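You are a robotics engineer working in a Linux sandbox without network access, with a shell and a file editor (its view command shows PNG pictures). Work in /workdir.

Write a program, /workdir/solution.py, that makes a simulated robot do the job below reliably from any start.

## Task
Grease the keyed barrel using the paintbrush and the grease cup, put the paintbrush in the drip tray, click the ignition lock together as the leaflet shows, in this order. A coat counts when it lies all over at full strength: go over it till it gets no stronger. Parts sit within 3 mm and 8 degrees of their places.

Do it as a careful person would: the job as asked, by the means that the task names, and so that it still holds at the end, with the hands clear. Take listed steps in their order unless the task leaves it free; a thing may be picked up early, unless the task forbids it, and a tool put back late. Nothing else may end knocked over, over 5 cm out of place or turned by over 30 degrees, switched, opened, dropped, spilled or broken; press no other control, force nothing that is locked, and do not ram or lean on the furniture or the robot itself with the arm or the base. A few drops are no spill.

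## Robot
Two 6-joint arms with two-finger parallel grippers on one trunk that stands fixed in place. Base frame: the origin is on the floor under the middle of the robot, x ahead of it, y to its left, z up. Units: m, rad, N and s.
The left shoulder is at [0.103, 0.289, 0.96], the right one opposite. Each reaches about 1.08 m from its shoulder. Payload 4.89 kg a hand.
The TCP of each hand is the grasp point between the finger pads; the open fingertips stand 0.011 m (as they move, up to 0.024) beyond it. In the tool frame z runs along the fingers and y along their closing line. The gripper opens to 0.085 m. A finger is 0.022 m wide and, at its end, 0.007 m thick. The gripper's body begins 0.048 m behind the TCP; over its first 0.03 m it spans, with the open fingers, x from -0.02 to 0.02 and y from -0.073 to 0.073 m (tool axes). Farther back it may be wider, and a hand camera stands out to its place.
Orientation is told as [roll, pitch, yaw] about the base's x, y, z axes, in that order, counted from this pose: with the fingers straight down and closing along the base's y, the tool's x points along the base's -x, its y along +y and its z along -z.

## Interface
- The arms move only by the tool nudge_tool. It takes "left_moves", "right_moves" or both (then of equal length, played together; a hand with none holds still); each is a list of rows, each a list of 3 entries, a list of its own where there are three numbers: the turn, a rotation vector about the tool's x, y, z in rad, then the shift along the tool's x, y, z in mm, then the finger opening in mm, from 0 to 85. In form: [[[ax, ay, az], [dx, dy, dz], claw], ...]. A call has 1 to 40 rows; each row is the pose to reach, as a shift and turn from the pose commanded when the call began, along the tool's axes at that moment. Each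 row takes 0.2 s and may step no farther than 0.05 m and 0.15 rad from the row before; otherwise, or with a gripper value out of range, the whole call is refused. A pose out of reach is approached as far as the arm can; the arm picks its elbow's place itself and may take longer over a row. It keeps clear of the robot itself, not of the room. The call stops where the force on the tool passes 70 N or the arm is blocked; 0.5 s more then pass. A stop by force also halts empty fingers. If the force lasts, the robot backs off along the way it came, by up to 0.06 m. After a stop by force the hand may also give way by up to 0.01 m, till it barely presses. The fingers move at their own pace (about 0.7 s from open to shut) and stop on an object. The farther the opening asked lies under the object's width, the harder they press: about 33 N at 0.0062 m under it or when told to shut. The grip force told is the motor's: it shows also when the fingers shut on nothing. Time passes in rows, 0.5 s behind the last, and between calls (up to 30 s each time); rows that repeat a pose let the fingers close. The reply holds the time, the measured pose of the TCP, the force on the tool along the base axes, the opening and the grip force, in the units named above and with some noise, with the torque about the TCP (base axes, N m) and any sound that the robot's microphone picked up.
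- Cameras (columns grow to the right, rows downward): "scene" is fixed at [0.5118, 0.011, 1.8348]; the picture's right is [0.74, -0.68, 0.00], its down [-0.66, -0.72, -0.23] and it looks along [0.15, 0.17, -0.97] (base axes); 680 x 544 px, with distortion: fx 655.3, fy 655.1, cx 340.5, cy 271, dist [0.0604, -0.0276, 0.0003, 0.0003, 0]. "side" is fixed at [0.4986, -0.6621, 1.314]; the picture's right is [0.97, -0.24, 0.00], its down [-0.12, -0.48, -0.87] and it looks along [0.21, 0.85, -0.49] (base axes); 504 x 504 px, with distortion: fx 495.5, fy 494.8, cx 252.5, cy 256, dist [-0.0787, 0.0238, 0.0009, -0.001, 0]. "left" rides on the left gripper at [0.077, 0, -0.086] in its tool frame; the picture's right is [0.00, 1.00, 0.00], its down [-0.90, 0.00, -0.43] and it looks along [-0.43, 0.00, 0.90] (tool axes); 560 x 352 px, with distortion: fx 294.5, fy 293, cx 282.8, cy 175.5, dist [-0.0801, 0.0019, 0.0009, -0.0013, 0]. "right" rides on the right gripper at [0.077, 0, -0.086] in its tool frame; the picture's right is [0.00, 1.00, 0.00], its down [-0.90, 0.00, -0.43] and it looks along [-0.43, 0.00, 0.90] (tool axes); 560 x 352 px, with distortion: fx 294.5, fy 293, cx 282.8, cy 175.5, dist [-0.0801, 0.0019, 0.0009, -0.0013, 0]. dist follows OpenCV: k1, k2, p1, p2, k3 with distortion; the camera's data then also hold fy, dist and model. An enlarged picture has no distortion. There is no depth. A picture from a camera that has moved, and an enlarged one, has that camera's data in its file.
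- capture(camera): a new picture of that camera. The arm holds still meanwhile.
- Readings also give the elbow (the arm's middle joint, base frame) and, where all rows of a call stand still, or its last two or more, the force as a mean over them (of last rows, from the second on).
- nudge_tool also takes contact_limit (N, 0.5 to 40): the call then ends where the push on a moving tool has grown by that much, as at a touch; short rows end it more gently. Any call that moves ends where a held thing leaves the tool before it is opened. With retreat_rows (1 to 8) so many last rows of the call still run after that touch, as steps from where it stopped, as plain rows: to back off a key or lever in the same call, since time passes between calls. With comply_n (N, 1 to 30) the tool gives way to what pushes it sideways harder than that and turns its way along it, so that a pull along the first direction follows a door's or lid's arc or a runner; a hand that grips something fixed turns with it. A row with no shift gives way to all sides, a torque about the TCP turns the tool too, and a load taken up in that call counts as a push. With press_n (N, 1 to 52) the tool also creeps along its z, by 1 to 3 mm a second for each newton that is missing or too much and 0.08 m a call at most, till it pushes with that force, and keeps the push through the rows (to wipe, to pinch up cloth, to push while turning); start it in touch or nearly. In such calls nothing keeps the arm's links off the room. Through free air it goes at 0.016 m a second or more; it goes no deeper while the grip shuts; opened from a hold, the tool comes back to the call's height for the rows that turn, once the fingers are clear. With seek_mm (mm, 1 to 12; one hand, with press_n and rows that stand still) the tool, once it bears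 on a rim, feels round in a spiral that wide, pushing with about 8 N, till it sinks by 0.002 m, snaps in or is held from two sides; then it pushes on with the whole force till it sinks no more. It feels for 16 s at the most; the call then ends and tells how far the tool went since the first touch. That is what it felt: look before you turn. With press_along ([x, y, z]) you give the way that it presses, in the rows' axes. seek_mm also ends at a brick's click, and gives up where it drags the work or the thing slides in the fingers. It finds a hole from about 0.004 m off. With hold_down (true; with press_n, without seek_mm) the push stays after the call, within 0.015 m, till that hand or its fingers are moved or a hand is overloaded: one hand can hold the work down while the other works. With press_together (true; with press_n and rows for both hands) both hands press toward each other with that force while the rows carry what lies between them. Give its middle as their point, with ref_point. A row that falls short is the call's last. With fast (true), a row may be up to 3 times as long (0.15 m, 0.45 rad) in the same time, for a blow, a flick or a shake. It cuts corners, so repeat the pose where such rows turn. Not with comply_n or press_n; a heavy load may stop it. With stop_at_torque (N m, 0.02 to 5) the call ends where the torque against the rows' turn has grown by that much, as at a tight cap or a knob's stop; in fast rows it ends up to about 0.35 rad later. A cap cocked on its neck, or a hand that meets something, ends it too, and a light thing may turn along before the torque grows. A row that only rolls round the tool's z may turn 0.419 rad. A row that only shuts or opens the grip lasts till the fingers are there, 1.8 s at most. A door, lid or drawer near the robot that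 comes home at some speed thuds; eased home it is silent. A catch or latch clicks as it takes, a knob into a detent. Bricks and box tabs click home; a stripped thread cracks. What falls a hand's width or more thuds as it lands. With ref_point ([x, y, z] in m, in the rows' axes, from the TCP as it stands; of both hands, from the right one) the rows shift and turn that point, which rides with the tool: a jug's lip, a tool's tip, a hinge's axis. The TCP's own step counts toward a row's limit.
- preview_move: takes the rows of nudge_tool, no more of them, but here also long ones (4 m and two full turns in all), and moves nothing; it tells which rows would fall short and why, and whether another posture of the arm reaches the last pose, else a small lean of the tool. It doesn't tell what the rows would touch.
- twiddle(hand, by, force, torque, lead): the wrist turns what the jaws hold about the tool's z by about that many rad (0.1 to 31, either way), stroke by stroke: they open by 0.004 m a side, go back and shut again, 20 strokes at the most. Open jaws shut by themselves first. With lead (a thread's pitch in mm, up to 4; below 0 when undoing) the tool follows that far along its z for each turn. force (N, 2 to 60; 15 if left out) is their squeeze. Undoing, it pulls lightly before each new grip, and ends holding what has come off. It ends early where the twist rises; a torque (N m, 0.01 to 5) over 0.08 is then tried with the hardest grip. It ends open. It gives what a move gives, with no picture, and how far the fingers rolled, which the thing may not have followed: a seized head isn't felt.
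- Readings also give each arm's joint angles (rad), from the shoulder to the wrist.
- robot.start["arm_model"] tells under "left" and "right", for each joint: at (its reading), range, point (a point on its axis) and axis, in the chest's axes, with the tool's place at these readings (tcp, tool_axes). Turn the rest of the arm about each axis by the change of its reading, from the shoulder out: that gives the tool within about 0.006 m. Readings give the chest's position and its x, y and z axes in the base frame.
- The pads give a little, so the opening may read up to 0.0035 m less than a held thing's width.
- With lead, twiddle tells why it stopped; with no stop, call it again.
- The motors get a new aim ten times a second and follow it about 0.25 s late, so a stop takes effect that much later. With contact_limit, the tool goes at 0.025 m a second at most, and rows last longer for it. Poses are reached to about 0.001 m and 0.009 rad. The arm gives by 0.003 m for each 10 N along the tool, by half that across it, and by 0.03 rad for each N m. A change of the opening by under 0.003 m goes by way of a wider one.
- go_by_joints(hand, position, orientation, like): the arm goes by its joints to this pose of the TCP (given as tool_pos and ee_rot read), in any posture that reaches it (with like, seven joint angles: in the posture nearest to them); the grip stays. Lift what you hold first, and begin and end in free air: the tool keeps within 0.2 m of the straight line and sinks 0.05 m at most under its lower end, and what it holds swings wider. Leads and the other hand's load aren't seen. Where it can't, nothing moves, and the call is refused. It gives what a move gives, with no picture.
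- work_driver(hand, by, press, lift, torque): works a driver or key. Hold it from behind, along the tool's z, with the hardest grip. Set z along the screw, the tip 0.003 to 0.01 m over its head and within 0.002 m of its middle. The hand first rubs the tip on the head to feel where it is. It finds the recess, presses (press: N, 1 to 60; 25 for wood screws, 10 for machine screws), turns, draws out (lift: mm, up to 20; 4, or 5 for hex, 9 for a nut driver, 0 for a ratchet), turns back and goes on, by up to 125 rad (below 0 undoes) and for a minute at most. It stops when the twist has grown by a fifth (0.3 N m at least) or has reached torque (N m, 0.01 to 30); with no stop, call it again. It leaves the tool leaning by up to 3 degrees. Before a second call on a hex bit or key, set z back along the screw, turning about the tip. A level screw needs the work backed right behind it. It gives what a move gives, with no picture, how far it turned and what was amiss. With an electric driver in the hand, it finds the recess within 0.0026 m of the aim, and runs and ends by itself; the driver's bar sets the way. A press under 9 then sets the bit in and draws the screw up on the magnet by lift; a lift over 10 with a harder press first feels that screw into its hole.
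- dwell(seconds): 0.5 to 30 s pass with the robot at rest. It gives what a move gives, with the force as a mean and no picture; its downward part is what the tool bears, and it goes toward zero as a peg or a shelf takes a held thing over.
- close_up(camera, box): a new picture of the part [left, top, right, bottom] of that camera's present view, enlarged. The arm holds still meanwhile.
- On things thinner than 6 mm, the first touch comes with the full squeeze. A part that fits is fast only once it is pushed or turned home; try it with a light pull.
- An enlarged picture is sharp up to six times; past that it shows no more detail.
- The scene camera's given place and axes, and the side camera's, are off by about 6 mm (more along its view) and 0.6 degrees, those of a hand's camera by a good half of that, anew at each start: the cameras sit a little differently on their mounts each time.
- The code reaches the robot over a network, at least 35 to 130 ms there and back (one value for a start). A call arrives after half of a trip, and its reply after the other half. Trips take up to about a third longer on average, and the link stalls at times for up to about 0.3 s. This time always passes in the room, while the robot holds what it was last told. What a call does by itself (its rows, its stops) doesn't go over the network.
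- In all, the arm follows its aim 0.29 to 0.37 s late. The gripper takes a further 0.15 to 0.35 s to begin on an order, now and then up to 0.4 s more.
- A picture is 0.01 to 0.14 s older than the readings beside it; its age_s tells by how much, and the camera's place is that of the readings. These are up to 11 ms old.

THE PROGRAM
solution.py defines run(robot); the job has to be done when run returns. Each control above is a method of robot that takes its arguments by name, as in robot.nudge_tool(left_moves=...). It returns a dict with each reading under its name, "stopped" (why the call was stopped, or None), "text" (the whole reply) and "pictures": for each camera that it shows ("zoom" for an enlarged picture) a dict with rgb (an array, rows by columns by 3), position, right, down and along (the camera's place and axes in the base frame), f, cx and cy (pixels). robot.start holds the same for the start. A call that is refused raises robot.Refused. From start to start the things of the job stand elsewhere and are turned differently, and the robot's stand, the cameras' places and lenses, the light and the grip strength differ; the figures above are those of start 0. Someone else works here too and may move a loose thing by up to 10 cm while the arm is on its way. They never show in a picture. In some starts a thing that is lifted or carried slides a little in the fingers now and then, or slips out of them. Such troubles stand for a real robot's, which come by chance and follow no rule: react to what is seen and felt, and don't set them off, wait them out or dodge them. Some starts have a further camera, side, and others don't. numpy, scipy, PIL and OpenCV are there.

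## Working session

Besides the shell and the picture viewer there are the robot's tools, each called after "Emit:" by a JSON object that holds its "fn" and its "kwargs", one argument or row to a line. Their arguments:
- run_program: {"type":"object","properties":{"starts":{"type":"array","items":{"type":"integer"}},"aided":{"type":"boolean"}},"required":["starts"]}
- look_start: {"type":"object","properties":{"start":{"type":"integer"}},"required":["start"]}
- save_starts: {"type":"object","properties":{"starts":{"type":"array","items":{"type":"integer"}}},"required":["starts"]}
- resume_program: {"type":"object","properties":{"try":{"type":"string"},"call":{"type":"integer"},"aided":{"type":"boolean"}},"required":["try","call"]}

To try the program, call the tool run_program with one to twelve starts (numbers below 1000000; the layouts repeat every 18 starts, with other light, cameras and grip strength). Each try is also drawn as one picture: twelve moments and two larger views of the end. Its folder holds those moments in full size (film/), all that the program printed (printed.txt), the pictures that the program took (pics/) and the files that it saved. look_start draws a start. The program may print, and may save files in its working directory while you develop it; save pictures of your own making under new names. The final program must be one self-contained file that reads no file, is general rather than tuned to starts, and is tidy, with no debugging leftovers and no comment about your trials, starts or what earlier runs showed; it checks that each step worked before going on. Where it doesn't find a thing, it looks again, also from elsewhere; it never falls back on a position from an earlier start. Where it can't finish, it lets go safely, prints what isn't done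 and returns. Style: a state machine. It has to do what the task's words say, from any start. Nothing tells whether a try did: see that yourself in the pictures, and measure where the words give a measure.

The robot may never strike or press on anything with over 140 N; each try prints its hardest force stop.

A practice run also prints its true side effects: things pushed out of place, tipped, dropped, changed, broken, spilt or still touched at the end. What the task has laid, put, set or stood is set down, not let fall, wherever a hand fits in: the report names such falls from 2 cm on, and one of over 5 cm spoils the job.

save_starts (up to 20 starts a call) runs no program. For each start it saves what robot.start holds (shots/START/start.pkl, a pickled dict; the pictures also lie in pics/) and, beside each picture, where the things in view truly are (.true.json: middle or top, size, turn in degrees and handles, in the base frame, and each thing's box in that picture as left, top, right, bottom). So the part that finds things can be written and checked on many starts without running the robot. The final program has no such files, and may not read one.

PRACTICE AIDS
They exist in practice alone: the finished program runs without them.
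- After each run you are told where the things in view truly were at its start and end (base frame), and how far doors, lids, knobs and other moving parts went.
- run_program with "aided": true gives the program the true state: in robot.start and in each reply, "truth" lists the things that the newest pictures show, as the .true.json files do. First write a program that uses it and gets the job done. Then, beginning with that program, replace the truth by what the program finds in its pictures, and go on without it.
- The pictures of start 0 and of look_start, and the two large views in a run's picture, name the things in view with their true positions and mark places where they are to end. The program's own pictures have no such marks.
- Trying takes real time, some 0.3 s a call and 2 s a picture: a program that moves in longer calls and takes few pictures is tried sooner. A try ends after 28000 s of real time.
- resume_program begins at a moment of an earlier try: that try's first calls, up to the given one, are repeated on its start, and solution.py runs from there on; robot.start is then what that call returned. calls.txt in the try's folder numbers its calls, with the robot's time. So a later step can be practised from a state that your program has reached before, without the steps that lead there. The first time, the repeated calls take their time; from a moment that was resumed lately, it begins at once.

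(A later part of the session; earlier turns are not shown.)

Emit:
{"fn": "run_program", "kwargs": {
  "starts": [16,4,15,0],
  "aided": true
}}

```text
start 16: the program ran to its end; ended at 356 s after 165 calls; force stops 0; side effects: none; picture: runs/024_start16/film.png
truly, at the start (base frame, m): paintbrush middle [0.641, -0.094, 0.765], turned 90.0 degrees; keyed barrel middle [0.586, -0.191, 0.77], turned 143.0 degrees; grease cup middle [0.762, -0.186, 0.766], turned -69.0 degrees; drip tray top [0.882, -0.112, 0.744], turned -90.0 degrees; switch base middle [0.896, 0.167, 0.752], turned 8.0 degrees; contact rotor middle [0.637, 0.118, 0.749], turned -79.0 degrees; detent ring middle [0.581, 0.008, 0.744], turned -166.0 degrees; ignition housing middle [0.834, 0.09, 0.769], turned 37.0 degrees; face cap middle [0.587, 0.106, 0.745], turned 5.0 degrees
truly, at the end (base frame, m): paintbrush middle [0.641, -0.09, 0.765], turned 90.0 degrees; keyed barrel middle [0.732, 0.144, 0.778], turned 133.0 degrees; grease cup middle [0.762, -0.186, 0.766], turned -69.0 degrees; drip tray top [0.882, -0.112, 0.744], turned -90.0 degrees; switch base middle [0.896, 0.167, 0.752], turned 8.0 degrees; contact rotor middle [0.637, 0.118, 0.749], turned -79.0 degrees; detent ring middle [0.581, 0.008, 0.744], turned -166.0 degrees; ignition housing middle [0.834, 0.09, 0.769], turned 37.0 degrees; face cap middle [0.587, 0.106, 0.745], turned 5.0 degrees
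158.3  12.3] t0 y48 s0.57 tool d[-1.7 -0.1  3. ][ 0.2  0.5 -2.5] | err[0.1 0.  0.1] Tt1 Ty136.0
 241.9 #105     lined up [-34.7 160.2  16. ] t0 y45 goal [-35. 160.   8.] t0 y45
 244.3 #106      ~ ['stopped in row 9 (left hand): the force on the tool changed by as much as was asked; the commanded pose now li']
 244.3 #106     feel left touched [-34.7 160.8   9.3] t0 y45 F[-0.4  0.2  0.3] left [ -0.1  -0.5 -11.3]
 255.9 #112    inspect keyed barrel [-33.5 160.1   9.8] t2 y43 s0.62 | err[ 0.1 -0.1  0.6] Tt0 Ty133.0
  256 s  SURVEY
 281.6 #124    inspect grease cup [  -3.3 -169.    -0.3] t0 y0 s0.79 | err[ 0.6 -0.  -0.7] Tt0 Ty-69.0
  282 s  TAKE_BARREL
 281.6 #124    grip paintbrush right c3.8 w8.0 a90 z88 lean0 goal [-125.    53.6   25. ] t90 y-0
 288.7 #126    refine paintbrush [-124.6   52.4   12.4] t90 y-0 s0.72 d[ 0.7 -0.6 -0. ][-0.  -0.  -0.2] | err[ -0.3  -4.2 -13.1] Tt1 Ty90.0
 297.2 #132    gripped w=7.4 f=36
 302.7 #135     feel right free [-125.2   54.1   41.9] t90 y0 F[-0.1 -0.2  0. ] left [ 0.1 -0.5 -0.6]
 306.4 #139     lined up [-124.1   53.1   40.3] t90 y-1 goal [-125.    53.6   25. ] t90 y-0
 311.6 #140      ~ ['stopped in row 23 (right hand): the force on the tool changed by as much as was asked; the commanded pose now ']
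 311.6 #140     feel right touched [-124.3   53.9   19.6] t90 y-1 F[-0.3  0.3  0. ] left [-0.  -0.4 -5.2]
 314.2 #143    refine paintbrush [-136.9   51.7   12.4] t90 y1 s0.68 d[-11.9  -1.9   0. ][-0.  -0.   1.2] | err[ -9.1  -5.9 -13.9] Tt33 Ty90.0
 314.2 #143    grip paintbrush right c3.7 w8.0 a90 z105 lean0 goal [-125.    53.6   25. ] t90 y-0
 317.6 #145    refine paintbrush [-133.5   47.6   12.4] t90 y1 s0.53 d[ 3.4 -4.1  0. ][-0.  -0.  -0.4] | err[ -6.7 -10.  -13.9] Tt33 Ty90.0
 321.1 #147      ~ ['stopped in row 8 (right hand): the force on the tool changed by as much as was asked; the commanded pose now l']
 321.1 #147     feel right touched [-131.8  -57.4   51.9] F[-0.3 -0.4  0.1] left [ -0.2   0.4 -18.4]
trouble: the right hand did not get hold of the paintbrush
  323 s  RECOVER
  325 s  SURVEY
 348.9 #162    inspect paintbrush [-120.1   60.7    6.2] t89 y1 s0.56 | err[  6.1   3.1 -17.8] Tt9 Ty90.0
  349 s  TAKE_BARREL
trouble: the paintbrush cannot be taken where it lies
  349 s  GIVE_UP
not done: greasing the barrel; the brush in the drip tray; fitting the switch base; fitting the contact rotor; fitting the detent ring; fitting the ignition housing; fitting the face cap; fitting the keyed barrel
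cpu 63s calls 165

start 4: the program ran to its end; ended at 484 s after 226 calls; force stops 0; side effects: none; picture: runs/024_start4/film.png
truly, at the start (base frame, m): paintbrush middle [0.641, -0.094, 0.765], turned 90.0 degrees; keyed barrel middle [0.912, 0.188, 0.77], turned -105.0 degrees; grease cup middle [0.737, -0.204, 0.766], turned 131.0 degrees; drip tray top [0.868, -0.107, 0.744], turned -90.0 degrees; switch base middle [0.735, 0.216, 0.76], turned 62.0 degrees; contact rotor middle [0.641, 0.19, 0.749], turned 10.0 degrees; detent ring middle [0.868, 0.122, 0.744], turned -5.0 degrees; ignition housing middle [0.594, 0.126, 0.761], turned -101.0 degrees; face cap middle [0.805, -0.046, 0.755], turned -5.0 degrees
truly, at the end (base frame, m): paintbrush middle [0.641, -0.089, 0.766], turned 90.0 degrees; keyed barrel middle [0.732, 0.098, 0.778], turned -88.0 degrees; grease cup middle [0.737, -0.204, 0.766], turned 131.0 degrees; drip tray top [0.868, -0.107, 0.744], turned -90.0 degrees; switch base middle [0.735, 0.216, 0.76], turned 62.0 degrees; contact rotor middle [0.641, 0.19, 0.749], turned 10.0 degrees; detent ring middle [0.868, 0.122, 0.744], turned -5.0 degrees; ignition housing middle [0.594, 0.126, 0.761], turned -101.0 degrees; face cap middle [0.805, -0.046, 0.755], turned -5.0 degrees
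el right free [-124.3   53.6   39.7] t90 y-0 F[-0.5  0.6 -1.4] left [-0.1  0.6  1.3]
 383.1 #171     lined up [-124.2   54.    42.5] t90 y0 goal [-124.7   54.2   25.1] t90 y-0
 389.3 #172     feel right free [-124.    54.5   16.9] t90 y0 F[-0.4  0.5  0.4] left [-0.5 -0.2 -0.8]
 393.0 #175    refine paintbrush [-135.1   40.3   12.4] t90 y-1 s0.46 d[-10.4 -13.9  -0. ][-0.   0.  -0.6] | err[-24.  -32.4 -11.5] Tt79 Ty87.0
 393.0 #175    grip paintbrush right c3.7 w8.0 a90 z88 lean0 goal [-124.7   54.2   25.1] t90 y141
 396.4 #177    refine paintbrush [-139.2   35.3   12.4] t90 y-1 s0.48 d[-4.2 -5.   0. ][-0.   0.   0.1] | err[-28.  -37.4 -11.5] Tt79 Ty87.0
trouble: the right hand did not get hold of the paintbrush
  408 s  RECOVER
  410 s  SURVEY
 433.2 #198    inspect paintbrush [-106.1   71.4   11.2] t88 y-3 s0.63 | err[ 0.7 -1.  -7.4] Tt79 Ty87.0
  433 s  TAKE_BARREL
 433.2 #198    grip paintbrush right c1.9 w7.6 a90 z150 lean2 goal [-124.7   54.2   25.1] t90 y-0
 439.7 #200    refine paintbrush [-105.6   67.6   11.3] t87 y-3 s0.74 d[ 0.5 -3.8  0. ][-0.3  0.  -0.5] | err[ 0.1 -4.8 -6.7] Tt79 Ty87.0
 448.8 #206    gripped w=5.8 f=30
 454.9 #209     feel right free [-124.2   54.5   40.7] t90 y-1 F[0.2 0.5 0.1] left [ 0.1 -0.4  0. ]
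 459.0 #213     lined up [-124.3   54.6   42. ] t90 y-0 goal [-124.7   54.2   25.1] t90 y-0
 463.2 #214      ~ ['stopped in row 18 (right hand): the force on the tool changed by as much as was asked; the commanded pose now ']
 463.2 #214     feel right touched [-124.6   54.7   27.3] t91 y-0 F[0.4 0.3 0.5] left [  0.2  -0.4 -11. ]
 466.3 #217    refine paintbrush [-133.1   39.3   12.5] t90 y0 s0.76 d[ -8.4 -14.9  -0. ][-0.   0.   0.4] | err[ -7.8 -19.3 -13.5] Tt95 Ty90.0
 466.3 #217    grip paintbrush right c3.7 w8.0 a90 z88 lean0 goal [-124.7   54.2   25.1] t90 y-0
 469.6 #219    refine paintbrush [-132.8   35.2   12.5] t90 y1 s0.61 d[ 0.3 -4.1 -0. ][ 0.  -0.   0.5] | err[ -6.4 -23.5 -13.5] Tt95 Ty90.0
 473.3 #221      ~ ['stopped in row 9 (right hand): the force on the tool changed by as much as was asked; the commanded pose now l']
 473.3 #221     feel right touched [-131.7  -52.8   52.3] F[2.  0.4 1. ] left [ -0.1  -0.4 -18.8]
trouble: the right hand did not get hold of the paintbrush
  476 s  GIVE_UP
not done: greasing the barrel; the brush in the drip tray; fitting the switch base; fitting the contact rotor; fitting the detent ring; fitting the ignition housing; fitting the face cap; fitting the keyed barrel
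cpu 75s calls 226

start 15: the program ran to its end; ended at 486 s after 240 calls; force stops 0; side effects: ig barrel is still touched; picture: runs/024_start15/film.png
truly, at the start (base frame, m): paintbrush middle [0.591, 0.006, 0.765], turned 90.0 degrees; keyed barrel middle [0.674, 0.126, 0.78], turned 31.0 degrees; grease cup middle [0.706, -0.092, 0.766], turned 34.0 degrees; drip tray top [0.861, 0.029, 0.744], turned -87.0 degrees; switch base middle [0.692, 0.424, 0.752], turned -145.0 degrees; contact rotor middle [0.572, 0.235, 0.749], turned 48.0 degrees; detent ring middle [0.723, 0.352, 0.744], turned -30.0 degrees; ignition housing middle [0.845, 0.254, 0.761], turned -84.0 degrees; face cap middle [0.682, 0.261, 0.753], turned -135.0 degrees
truly, at the end (base frame, m): paintbrush middle [0.591, 0.006, 0.765], turned 90.0 degrees; keyed barrel middle [0.68, 0.198, 0.806], turned -44.0 degrees; grease cup middle [0.706, -0.092, 0.766], turned 34.0 degrees; drip tray top [0.861, 0.029, 0.744], turned -87.0 degrees; switch base middle [0.685, 0.203, 0.76], turned 136.0 degrees; contact rotor middle [0.679, 0.198, 0.77], turned -101.0 degrees; detent ring middle [0.679, 0.198, 0.776], turned 166.0 degrees; ignition housing middle [0.68, 0.198, 0.788], turned 135.0 degrees; face cap middle [0.68, 0.198, 0.806], turned 47.0 degrees; black lever middle [0.816, 0.401, 0.759], turned -90.0 degrees; drip tray middle [0.861, 0.029, 0.747], turned -87.0 degrees; red lever middle [0.878, 0.401, 0.759], turned -90.0 degrees; white lever middle [0.816, 0.477, 0.759], turned -90.0 degrees; blue lever middle [0.94, 0.401, 0.759], turned -90.0 degrees; ignition lock leaflet middle [1.027, 0.124, 0.873], turned -92.0 degrees; green lever middle [0.878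, 0.477, 0.759], turned -90.0 degrees
igh face cap [-0.1  0.5 81.4] t1 y-121 s0.54 tool d[ 0.5  0.3 -2. ][-0.2  1.   0.6] | err[-0.2  0.4  0.1] Tt2 Ty-179.0
 397.2 #195    refine ignition housing [ 0.7 -0.2 29.4] t0 y-1 s0.50 d[ 0.   0.4 -0.2][-0.1  0.1  0.1] | err[-0.4  0.7 -0.6] Tt0 Ty-91.0
 401.8 #199     lined up [ 1.3  0.1 75.5] t0 y-121 goal [ 0.7 -0.2 63. ] t0 y-120
 404.2 #200      ~ ['stopped in row 8 (left hand): the force on the tool changed by as much as was asked; the commanded pose now li']
 404.2 #200     feel left touched [ 1.2 -0.4 64.7] t0 y-121 F[-0.8 -0.6  1. ] left [-0.4  0.2 -4.7]
 405.9 #201      ~ ['heard: snap']
 405.9 #201     press 20 {'rows': 5} [ 1.9 -0.8 63.3] t0 y-121 F[-2.7  0.5 20.2]
trouble: the left arm did not arrive: it fell short
  409 s  RECOVER
  411 s  SURVEY
  422 s  FIT_PART
  422 s  SURVEY
  422 s  FIT_PART
 421.6 #219    grip keyed barrel left c0.1 w6.4 a0 z42 lean0 goal [-0. -0. 39.] t0 y180
 432.7 #221    refine keyed barrel [-41.7  43.3  10.3] t0 y122 s0.59 d[-0.3 -0.4  0. ][-0.2  0.3  1.2] | err[ 0.2  0.2 -1.2] Tt0 Ty31.0
 438.2 #224    gripped w=6.2 f=39
 444.6 #227     feel left free [-0.5  0.6 83.8] t0 y-180 F[-0.2  0.   0. ] left [ 0.6 -0.9 -0.8]
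 450.1 #230    weigh keyed barrel [ 0.   1.2 85.4] t0 y179 s0.61 tool d[-0.5  0.3 -1.6][-0.5 -0.4  0.7] | err[-0.3  0.   0.9] Tt0 Ty90.0
 450.1 #230    refine ignition housing [ 0.3 -0.1 29.3] t0 y-1 s0.50 d[-0.4  0.1 -0.1][ 0.  -0.  -0.4] | err[-0.9 -0.2 -0.7] Tt0 Ty-91.0
 452.1 #231     lined up [ 0.  -0.1 79. ] t0 y179 goal [ 0.3 -0.1 39. ] t0 y179
 455.6 #232      ~ ['stopped in row 14 (left hand): the force on the tool changed by as much as was asked; the commanded pose now l']
 455.6 #232     feel left touched [ 0.4 -0.2 55.4] t0 y179 F[-0.1 -0.6 -0.2] left [ -0.1   0.1 -19.4]
 457.3 #233      ~ ['heard: snap']
 457.3 #233     press 20 {'rows': 5} [ 0.8 -0.5 40.9] t0 y179 F[-0.7 -1.   6.9]
 474.3 #234      ~ ['the left tool went since the first touch: [-0.0017, -0.001, -0.0002]']
 474.3 #234     press 20 {'seek_mm': 3} [-0.4 -1.5 40.8] t1 y178 F[3.7 1.6 6.5]
 476.8 #237    weigh keyed barrel [-2.  -0.1 79.3] t1 y180 s0.34 tool d[ 0.3 -0.2 -0.2][ 0.1  0.6 -0.1] | err[ 0.4 -0.1  0.7] Tt1 Ty91.0
 476.8 #237    refine ignition housing [ 0.3 -0.1 29.3] t0 y-1 s0.50 d[0. 0. 0.][0. 0. 0.] | err[  2.1  -0.2 -38.7] Tt0 Ty-90.0
trouble: the ignition housing is no longer where it was
  477 s  GIVE_UP
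trouble: the left arm did not arrive: it fell short
not done: fitting the keyed barrel
cpu 91s calls 240

start 0: the program ran to its end; ended at 496 s after 237 calls; force stops 0; side effects: none; picture: runs/024_start0/film.png
truly, at the start (base frame, m): paintbrush middle [0.641, 0.006, 0.765], turned 90.0 degrees; keyed barrel middle [0.819, 0.29, 0.778], turned 135.0 degrees; grease cup middle [0.761, -0.115, 0.766], turned 47.0 degrees; drip tray top [0.868, -0.007, 0.744], turned -90.0 degrees; switch base middle [0.582, -0.072, 0.752], turned -4.0 degrees; contact rotor middle [0.643, 0.351, 0.749], turned -116.0 degrees; detent ring middle [0.758, 0.38, 0.744], turned 26.0 degrees; ignition housing middle [0.762, 0.227, 0.769], turned 152.0 degrees; face cap middle [0.685, 0.088, 0.745], turned 173.0 degrees
truly, at the end (base frame, m): paintbrush middle [0.641, 0.006, 0.765], turned 90.0 degrees; keyed barrel middle [0.819, 0.29, 0.778], turned 135.0 degrees; grease cup middle [0.761, -0.115, 0.766], turned 47.0 degrees; drip tray top [0.868, -0.007, 0.744], turned -90.0 degrees; switch base middle [0.758, 0.083, 0.762], turned -89.0 degrees; contact rotor middle [0.766, 0.084, 0.773], turned -126.0 degrees; detent ring middle [0.766, 0.084, 0.778], turned 41.0 degrees; ignition housing middle [0.766, 0.084, 0.79], turned 91.0 degrees; face cap middle [0.766, 0.084, 0.808], turned 144.0 degrees
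  RECOVER
  360 s  SURVEY
 377.6 #175    inspect ignition housing [ -4.  144.1   7.1] t0 y62 s0.70 | err[-0.2 -0.  -1.3] Tt0 Ty152.0
  378 s  FIT_PART
 377.6 #175    grip ignition housing left c0.1 w24.4 a0 z20 lean0 goal [-0. -0. 29.] t0 y0
 383.3 #177    refine ignition housing [ -4.1 143.9   7.2] t0 y62 s0.70 d[-0.1 -0.2  0.1][0.1 0.1 0. ] | err[-0.2 -0.3 -1.2] Tt0 Ty152.0
 392.2 #183    gripped w=24.1 f=33
 398.9 #186     feel left free [-0.3 -0.3 50.6] t0 y0 F[ 0.2  0.5 -1.6] left [0.3 0.4 0.4]
 404.3 #189    weigh ignition housing [-0.4 -0.5 52.3] t1 y0 s0.56 tool d[ 0.  -0.3 -1.6][ 0.5 -0.5 -0.3] | err[-0.6  0.6  0.8] Tt0 Ty90.0
 404.3 #189    refine switch base [-0.7  0.4 10.5] t0 y0 s0.52 d[ 0.2  0.3 -0. ][-0.   0.1  0.3] | err[-0.3  0.2  0.5] Tt0 Ty-90.0
 409.2 #193     lined up [-0.3 -0.2 47.3] t0 y-0 goal [-0.7  0.4 29. ] t0 y0
 412.1 #194      ~ ['heard: snap', 'stopped in row 11 (left hand): the force on the tool changed by as much as was asked; the commanded pose now l']
 412.1 #194     feel left touched [-0.4  0.2 30.3] t0 y-0 F[-0.4  0.6 -1.3] left [-0.2  0.1 -4.3]
 413.9 #195     press 20 {'rows': 5} [-0.2  0.2 29.9] t0 y-0 F[-6.2  2.9 19.2]
trouble: the left arm did not arrive: it fell short
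  417 s  RECOVER
  419 s  SURVEY
  430 s  FIT_PART
  430 s  SURVEY
  430 s  FIT_PART
 429.6 #213    grip face cap left c3.0 w30.2 a0 z5 lean1 goal [-0. -0. 63.] t0 y-30
 451.0 #215    refine face cap [-80.8   4.6  -0.9] t1 y0 s0.83 d[ 0.2 -0.   0.1][-0.  -0.2  0. ] | err[-0.  -0.4 -0.6] Tt0 Ty173.0
 457.7 #219    gripped w=29.6 f=33
 463.6 #222     feel left free [ 0.4  0.7 80.3] t0 y-30 F[ 0.1  0.2 -0.4] left [-0.3 -0.8  0.7]
 469.1 #225    weigh face cap [-0.4  1.1 81.9] t0 y-30 s0.56 tool d[ 0.8 -0.3 -1.5][0.2 0.2 0.1] | err[-0.5  0.   0.1] Tt1 Ty144.0
 469.1 #225    refine ignition housing [-0.8  0.7 29.7] t0 y-0 s0.49 d[-0.6  0.5 -0.2][ 0.1  0.1 -0.1] | err[-1.   0.7  0.2] Tt0 Ty90.0
 474.4 #229     lined up [-0.7  0.6 77.3] t0 y-30 goal [-0.8  0.7 63. ] t0 y-30
 476.9 #230      ~ ['stopped in row 9 (left hand): the force on the tool changed by as much as was asked; the commanded pose now li']
 476.9 #230     feel left touched [-1.2  1.1 64.9] t0 y-30 F[ 0.3 -0.6  1.4] left [ 0.4 -0.3 -4.9]
 478.8 #231      ~ ['heard: snap']
 478.8 #231     press 20 {'rows': 5} [ 0.3  0.4 62.8] t0 y-30 F[-1.3  0.2 17.8]
trouble: the left arm did not arrive: it fell short
  483 s  GIVE_UP
not done: fitting the face cap; fitting the keyed barrel
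cpu 97s calls 237
```

```bash
cd /workdir; cut -c1-190 runs/024_start15/printed.txt | head -120
```

```text
    0 s  ORIENT
  22.7 #10     cal left [715.9  82.9 738.5] -0.06 [-0.  -0.  -1.5]
  42.0 #18     cal right [715.8  83.  739.1] -0.04 [-0.1  0.1 -0.9]
   42 s  SURVEY
  59.8 #29     inspect grease cup [ -10.4 -174.4    0.2] t0 y0 s0.79 | err[-0.5  0.6 -0.6] Tt0 Ty34.0
  76.3 #34     inspect drip tray [150.3 -50.2  -9.8] t2 y2 s0.80 | err[ 5.   4.  -9.6] Tt0 Ty-87.0
  87.3 #38     inspect switch base [-19.2 335.   -0.5] t0 y-55 s0.71 | err[ 0.3 -0.  -1.1] Tt0 Ty-145.0
 102.6 #42     inspect contact rotor [-143.8  152.6   -0.7] t0 y-0 s0.81 | err[ 0.   0.5 -1.5] Tt0 Ty48.0
 112.5 #46     inspect detent ring [  7.5 268.8  -0.8] t1 y-0 s0.89 | err[ 0.4 -0.2 -1.6] Tt0 Ty-30.0
 124.2 #50     inspect ignition housing [129.4 171.4  -0.8] t0 y6 s0.62 | err[ 0.2  0.3 -1.8] Tt0 Ty-84.0
 137.2 #54     inspect face cap [-32.9 177.8   6.9] t3 y-76 s0.83 | err[ 0.7 -0.2 -1.4] Tt0 Ty-135.0
 152.0 #58     inspect keyed barrel [-41.4  43.7  10.3] t0 y121 s0.59 | err[ 0.3  0.5 -1.2] Tt0 Ty31.0
  152 s  FIT_PART
 152.0 #58     grip switch base left c0.9 w32.4 a0 z13 lean0 goal [-0. -0. 10.] t0 y-0
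 161.9 #60     refine switch base [-19.3 334.9  -0.5] t0 y-55 s0.68 d[-0.1 -0.1 -0. ][-0.   0.  -0.5] | err[ 0.3 -0.1 -1.1] Tt0 Ty-145.0
 168.6 #64     gripped w=31.1 f=41
 174.8 #67      feel left free [ 0.  -0.5 25.3] t0 y0 F[-0.2  0.1 -0.3] left [0.  0.5 0.7]
 180.1 #70     weigh switch base [-0.2 -0.2 26.9] t0 y1 s0.52 tool d[ 0.3  0.3 -1.3][-0.4  0.3 -0.5] | err[0.3 0.5 0.4] Tt0 Ty-90.0
 184.6 #74      lined up [-0.5  0.4 22. ] t1 y0 goal [-0.2  0.2 10.5] t0 y-0
 186.9 #75       ~ ['stopped in row 8 (left hand): the force on the tool changed by as much as was asked; the commanded pose now li']
 186.9 #75      feel left touched [-0.3  0.  10.8] t0 y0 F[-0.8 -0.4  0.2] left [ 0.2  0.4 -3.4]
 189.8 #79     refine switch base [-0.8 -0.1 10.9] t0 y-0 s0.66 d[-0.6 -0.3  0.4][ 0.2 -0.1 -0.2] | err[-0.4 -0.1  0.3] Tt0 Ty-90.0
  190 s  SURVEY
  201 s  FIT_PART
 201.1 #87     grip contact rotor right c3.3 w22 a0 z13 lean0 goal [-0. -0. 24.] t0 y-15
 220.5 #89     refine contact rotor [-143.8  152.8   -0.7] t0 y0 s0.84 d[0.  0.2 0. ][-0.1  0.1  0. ] | err[ 0.   0.8 -1.5] Tt0 Ty48.0
 229.0 #95     gripped w=21.8 f=41
 234.9 #98      feel right free [-0.5 -0.6 44.3] t0 y-15 F[-0.3 -0.1  0.2] left [ 0.5  0.4 -0.3]
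 240.3 #101    weigh contact rotor [-1.6 -0.7 45.1] t2 y-15 s0.59 tool d[ 1.   0.  -0.7][-0.1  2.3  0.1] | err[-0.4 -0.6 -0.7] Tt1 Ty33.0
 240.3 #101    refine switch base [-0.2 -0.1 10.3] t0 y-0 s0.54 d[ 0.6 -0.  -0.6][-0.  -0.2 -0.1] | err[ 0.2 -0.2 -0.3] Tt0 Ty-90.0
 245.0 #105     lined up [ 0.5 -0.4 39.9] t0 y-15 goal [-0.2 -0.1 24. ] t0 y-15
 247.8 #106      ~ ['stopped in row 10 (right hand): the force on the tool changed by as much as was asked; the commanded pose now ']
 247.8 #106     feel right touched [-0.2 -0.4 24.2] t0 y-15 F[-0.5 -0.9  0.4] left [ 0.1  0.2 -3.2]
 250.7 #110    refine contact rotor [-0.5 -0.3 23.8] t0 y-15 s0.77 d[-0.3 -0.2 -0.2][ 0.4 -0.1 -0. ] | err[ 0.4  0.6 -1. ] Tt0 Ty33.0
  251 s  SURVEY
  263 s  FIT_PART
 262.8 #118    grip detent ring left c5.9 w28 a0 z2 lean1 goal [-0. -0. 34.] t0 y-30
 274.2 #120    refine detent ring [  7.6 269.3  -0.8] t1 y-0 s0.87 d[0.1 0.4 0. ][ 0.1 -0.1 -0. ] | err[ 0.5  0.2 -1.6] Tt0 Ty-30.0
 282.7 #126    gripped w=27.7 f=41
 288.7 #129     feel left free [-1.1  0.4 49.4] t0 y-30 F[-0.1  0.3 -0.3] left [ 1.1 -0.4  0.6]
 294.1 #132    weigh detent ring [-1.9 -0.  51.7] t1 y-30 s0.63 tool d[ 1.1  0.1 -2.3][-0.3  0.5  0. ] | err[-0.  -0.1  0.9] Tt1 Ty-61.0
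 294.1 #132    refine contact rotor [-0.4 -0.4 23.8] t0 y-15 s0.38 d[ 0.1 -0.1 -0.1][0. 0. 0.] | err[ 0.5  0.5 -1. ] Tt0 Ty33.0
 298.9 #136     lined up [-0.1 -0.9 46.3] t0 y-30 goal [-0.4 -0.4 34. ] t0 y-30
 301.0 #137      ~ ['stopped in row 8 (left hand): the force on the tool changed by as much as was asked; the commanded pose now li']
 301.0 #137     feel left touched [ 0.3 -0.6 35.4] t0 y-30 F[-0.6  0.2  1. ] left [-0.7  0.3 -4.4]
 303.9 #141    refine detent ring [ 0.5 -0.5 34.3] t2 y-30 s0.83 d[ 0.9 -0.1  0.3][-0.6  2.   0. ] | err[-0.5 -0.5 -0.5] Tt0 Ty-61.0
  304 s  SURVEY
  315 s  FIT_PART
 315.4 #149    grip ignition housing left c0.0 w24.4 a0 z20 lean0 goal [-0. -0. 29.] t0 y-0
 324.1 #151    refine ignition housing [129.3 171.6  -0.8] t0 y6 s0.65 d[-0.1  0.2  0.1][-0.   0.1 -0.1] | err[ 0.1  0.5 -1.8] Tt0 Ty-84.0
 332.6 #157    gripped w=23.7 f=41
 338.1 #160     feel left free [ 0.4 -0.3 51.6] t0 y0 F[-0.3  0.  -1.2] left [-0.3  0.1 -0.6]
 343.6 #163    weigh ignition housing [ 0.5 -0.3 52.9] t1 y1 s0.57 tool d[-0.1  0.  -1.5][ 0.4 -0.2 -1.2] | err[ 0.2 -0.1 -0.1] Tt1 Ty-89.0
 343.6 #163    refine switch base [-0.2  0.2 10.4] t0 y-0 s0.51 d[0.1 0.3 0.1][-0.1  0.1  0. ] | err[ 0.2  0.1 -0.2] Tt0 Ty-90.0
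 345.8 #164     lined up [-0.3  0.3 47.1] t0 y-0 goal [-0.2  0.2 29. ] t0 y-0
 348.6 #165      ~ ['heard: snap', 'stopped in row 11 (left hand): the force on the tool changed by as much as was asked; the commanded pose now l']
 348.6 #165     feel left touched [ 0.1 -0.3 30.3] t0 y-1 F[ 0.6 -0.1 -2.3] left [-0.2  0.6 -4.3]
 350.4 #166     press 20 {'rows': 5} [ 0.7 -0.7 29.6] t0 y-1 F[-2.9  2.4 19.4]
trouble: the left arm did not arrive: it fell short
  354 s  RECOVER
  356 s  SURVEY
  366 s  FIT_PART
  366 s  SURVEY
  366 s  FIT_PART
 366.0 #184    grip face cap left c3.2 w30.2 a0 z5 lean3 goal [-0. -0. 63.] t0 y-120
 380.3 #186    refine face cap [-33.  177.6   6.9] t3 y-76 s0.86 d[-0.1 -0.2  0. ][0.  0.1 0. ] | err[ 0.6 -0.4 -1.4] Tt0 Ty-135.0
 385.8 #189    gripped w=29.2 f=41
 391.9 #192     feel left free [-0.1 -0.2 79.7] t0 y-120 F[-0.1  0.2 -0.2] left [ 0.2  0.2 -0.7]
 397.2 #195    weigh face cap [-0.1  0.5 81.4] t1 y-121 s0.54 tool d[ 0.5  0.3 -2. ][-0.2  1.   0.6] | err[-0.2  0.4  0.1] Tt2 Ty-179.0
 397.2 #195    refine ignition housing [ 0.7 -0.2 29.4] t0 y-1 s0.50 d[ 0.   0.4 -0.2][-0.1  0.1  0.1] | err[-0.4  0.7 -0.6] Tt0 Ty-91.0
 401.8 #199     lined up [ 1.3  0.1 75.5] t0 y-121 goal [ 0.7 -0.2 63. ] t0 y-120
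 404.2 #200      ~ ['stopped in row 8 (left hand): the force on the tool changed by as much as was asked; the commanded pose now li']
 404.2 #200     feel left touched [ 1.2 -0.4 64.7] t0 y-121 F[-0.8 -0.6  1. ] left [-0.4  0.2 -4.7]
 405.9 #201      ~ ['heard: snap']
 405.9 #201     press 20 {'rows': 5} [ 1.9 -0.8 63.3] t0 y-121 F[-2.7  0.5 20.2]
trouble: the left arm did not arrive: it fell short
  409 s  RECOVER
  411 s  SURVEY
  422 s  FIT_PART
  422 s  SURVEY
  422 s  FIT_PART
 421.6 #219    grip keyed barrel left c0.1 w6.4 a0 z42 lean0 goal [-0. -0. 39.] t0 y180
 432.7 #221    refine keyed barrel [-41.7  43.3  10.3] t0 y122 s0.59 d[-0.3 -0.4  0. ][-0.2  0.3  1.2] | err[ 0.2  0.2 -1.2] Tt0 Ty31.0
 438.2 #224    gripped w=6.2 f=39
 444.6 #227     feel left free [-0.5  0.6 83.8] t0 y-180 F[-0.2  0.   0. ] left [ 0.6 -0.9 -0.8]
 450.1 #230    weigh keyed barrel [ 0.   1.2 85.4] t0 y179 s0.61 tool d[-0.5  0.3 -1.6][-0.5 -0.4  0.7] | err[-0.3  0.   0.9] Tt0 Ty90.0
 450.1 #230    refine ignition housing [ 0.3 -0.1 29.3] t0 y-1 s0.50 d[-0.4  0.1 -0.1][ 0.  -0.  -0.4] | err[-0.9 -0.2 -0.7] Tt0 Ty-91.0
 452.1 #231     lined up [ 0.  -0.1 79. ] t0 y179 goal [ 0.3 -0.1 39. ] t0 y179
 455.6 #232      ~ ['stopped in row 14 (left hand): the force on the tool changed by as much as was asked; the commanded pose now l']
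 455.6 #232     feel left touched [ 0.4 -0.2 55.4] t0 y179 F[-0.1 -0.6 -0.2] left [ -0.1   0.1 -19.4]
 457.3 #233      ~ ['heard: snap']
 457.3 #233     press 20 {'rows': 5} [ 0.8 -0.5 40.9] t0 y179 F[-0.7 -1.   6.9]
 474.3 #234      ~ ['the left tool went since the first touch: [-0.0017, -0.001, -0.0002]']
 474.3 #234     press 20 {'seek_mm': 3} [-0.4 -1.5 40.8] t1 y178 F[3.7 1.6 6.5]
 476.8 #237    weigh keyed barrel [-2.  -0.1 79.3] t1 y180 s0.34 tool d[ 0.3 -0.2 -0.2][ 0.1  0.6 -0.1] | err[ 0.4 -0.1  0.7] Tt1 Ty91.0
 476.8 #237    refine ignition housing [ 0.3 -0.1 29.3] t0 y-1 s0.50 d[0. 0. 0.][0. 0. 0.] | err[  2.1  -0.2 -38.7] Tt0 Ty-90.0
trouble: the ignition housing is no longer where it was
  477 s  GIVE_UP
trouble: the left arm did not arrive: it fell short
not done: fitting the keyed barrel
cpu 91s calls 240
```

```bash
cd /workdir; cut -c1-190 runs/024_start16/printed.txt | head -48; ls runs/024_start16 | head -50
```

```text
    0 s  ORIENT
  22.8 #10     cal left [765.9 -17.  739. ] 0.17 [-0.   0.1 -1. ]
  42.5 #18     cal right [766.  -17.2 739.4] -0.18 [ 0.1 -0.1 -0.6]
   42 s  SURVEY
  60.1 #29     inspect grease cup [  -3.1 -169.1    0. ] t1 y0 s0.79 | err[ 0.6  0.  -0.4] Tt0 Ty-69.0
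  71.3 #33     inspect drip tray [120.8 -89.4  -6.5] t2 y178 s0.76 | err[ 4.8  5.9 -6. ] Tt0 Ty-90.0
  83.3 #37     inspect switch base [128.6 192.2   0.1] t0 y98 s0.74 | err[-0.5  0.7 -0.1] Tt0 Ty8.0
  97.3 #41     inspect contact rotor [-128.5  135.5   -1. ] t0 y-0 s0.82 | err[ 0.4  0.3 -1.4] Tt0 Ty-79.0
 107.4 #45     inspect detent ring [-185.2   25.2   -0.7] t1 y0 s0.90 | err[-0.2  0.1 -1.1] Tt0 Ty-166.0
 119.0 #49     inspect ignition housing [ 68.3 107.    7. ] t0 y127 s0.65 | err[ 0.2 -0.1 -1.6] Tt0 Ty37.0
 132.1 #53     inspect face cap [-178.7  123.7   -1. ] t2 y0 s0.78 | err[ 0.4  0.4 -1. ] Tt0 Ty5.0
 146.9 #57     inspect keyed barrel [-179.8 -174.2    0.3] t0 y53 s0.61 | err[ 0.1 -0.3 -0.8] Tt0 Ty143.0
  147 s  TAKE_BARREL
 146.9 #57     grip keyed barrel left c0.1 w6.4 a0 z40 lean0 goal [-35. 160.   8.] t0 y-180
 160.3 #60     refine keyed barrel [-180.1 -174.1    0.3] t0 y53 s0.68 d[-0.3  0.1  0. ][0.1 0.2 0.5] | err[-0.1 -0.2 -0.8] Tt0 Ty143.0
 168.5 #66     gripped w=6.3 f=34
  174 s  TAKE_BRUSH
 173.7 #68     grip paintbrush right c4.8 w8.0 a60 z100 lean30 goal [124.2  41.3  12.3] t88 y-2
 180.3 #70     refine paintbrush [-124.6   50.9   25. ] t90 y-0 s0.68 d[ 0.4 -2.7 -0. ][-0.1  0.  -0.1] | err[ 0.2 -2.7 -0.1] Tt0 Ty90.0
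 185.7 #73     gripped w=8.0 f=35
  187 s  GREASE
 195.7 #78     weigh keyed barrel [-110.4  -54.8   83.5] t1 y-170 s0.57 tool d[-0.4  0.2 -1.3][0.3 0.8 0.9] | err[1.  0.2 1.4] Tt0 Ty-79.0
 205.0 #83     weigh keyed barrel [-107.7  -55.2   85.7] t1 y12 s0.57 tool d[ 1.9  0.1 -2.4][-0.2 -1.5 -0.4] | err[ 1.9 -0.1  3.5] Tt1 Ty103.0
 212.6 #87     refine grease cup [  -3.4 -168.6    0.1] t1 y0 s-0.00 d[-0.3  0.5  0. ][-0.1 -0.  -0. ] | err[ 0.3  0.6 -0.4] Tt0 Ty-69.0
trouble: the grease cup is no longer where it was
  213 s  RECOVER
 219.8 #90      feel right free [-125.6   53.7   42. ] t90 y-0 F[0.3 0.6 0. ] left [ 0.8 -0.  -0.6]
 223.6 #94      lined up [-124.4   54.    42.3] t90 y-0 goal [-125.    53.6   25. ] t90 y-0
 228.1 #95       ~ ['stopped in row 19 (right hand): the force on the tool changed by as much as was asked; the commanded pose now ']
 228.1 #95      feel right touched [-124.9   52.7   25.7] t90 y-0 F[0.9 0.3 0.5] left [  0.1   1.  -10.3]
 231.3 #98     refine paintbrush [-125.2   53.    12.4] t90 y-0 s0.74 d[-0.2 -0.6 -0. ][ 0.   0.  -0.1] | err[ -0.5  -3.6 -13.1] Tt1 Ty90.0
 236.8 #101     feel left free [-34.5 159.3  15.4] t0 y45 F[-0.8 -0.1  0. ] left [-0.5  0.6  0.6]
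 240.4 #104    weigh keyed barrel [-35.8 158.3  12.3] t0 y48 s0.57 tool d[-1.7 -0.1  3. ][ 0.2  0.5 -2.5] | err[0.1 0.  0.1] Tt1 Ty136.0
 241.9 #105     lined up [-34.7 160.2  16. ] t0 y45 goal [-35. 160.   8.] t0 y45
 244.3 #106      ~ ['stopped in row 9 (left hand): the force on the tool changed by as much as was asked; the commanded pose now li']
 244.3 #106     feel left touched [-34.7 160.8   9.3] t0 y45 F[-0.4  0.2  0.3] left [ -0.1  -0.5 -11.3]
 255.9 #112    inspect keyed barrel [-33.5 160.1   9.8] t2 y43 s0.62 | err[ 0.1 -0.1  0.6] Tt0 Ty133.0
  256 s  SURVEY
 281.6 #124    inspect grease cup [  -3.3 -169.    -0.3] t0 y0 s0.79 | err[ 0.6 -0.  -0.7] Tt0 Ty-69.0
  282 s  TAKE_BARREL
 281.6 #124    grip paintbrush right c3.8 w8.0 a90 z88 lean0 goal [-125.    53.6   25. ] t90 y-0
 288.7 #126    refine paintbrush [-124.6   52.4   12.4] t90 y-0 s0.72 d[ 0.7 -0.6 -0. ][-0.  -0.  -0.2] | err[ -0.3  -4.2 -13.1] Tt1 Ty90.0
 297.2 #132    gripped w=7.4 f=36
 302.7 #135     feel right free [-125.2   54.1   41.9] t90 y0 F[-0.1 -0.2  0. ] left [ 0.1 -0.5 -0.6]
 306.4 #139     lined up [-124.1   53.1   40.3] t90 y-1 goal [-125.    53.6   25. ] t90 y-0
 311.6 #140      ~ ['stopped in row 23 (right hand): the force on the tool changed by as much as was asked; the commanded pose now ']
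 311.6 #140     feel right touched [-124.3   53.9   19.6] t90 y-1 F[-0.3  0.3  0. ] left [-0.  -0.4 -5.2]
 314.2 #143    refine paintbrush [-136.9   51.7   12.4] t90 y1 s0.68 d[-11.9  -1.9   0. ][-0.  -0.   1.2] | err[ -9.1  -5.9 -13.9] Tt33 Ty90.0
calls.txt
film
film.png
pics
printed.txt
solution.py
v0029_ins_cup.jpg
v0033_ins_tray.jpg
v0037_ins_base.jpg
v0041_ins_otor.jpg
v0045_ins_ring.jpg
v0049_ins_sing.jpg
v0053_ins_cap.jpg
v0057_ins_rrel.jpg
v0060_ref_rrel.jpg
v0070_ref_rush.jpg
v0078_wei_rrel.jpg
v0083_wei_rrel.jpg
v0087_ref_cup.jpg
v0098_ref_rush.jpg
v0104_wei_rrel.jpg
v0112_ins_rrel.jpg
v0124_ins_cup.jpg
v0126_ref_rush.jpg
v0143_ref_rush.jpg
v0145_ref_rush.jpg
v0162_ins_rush.jpg
```

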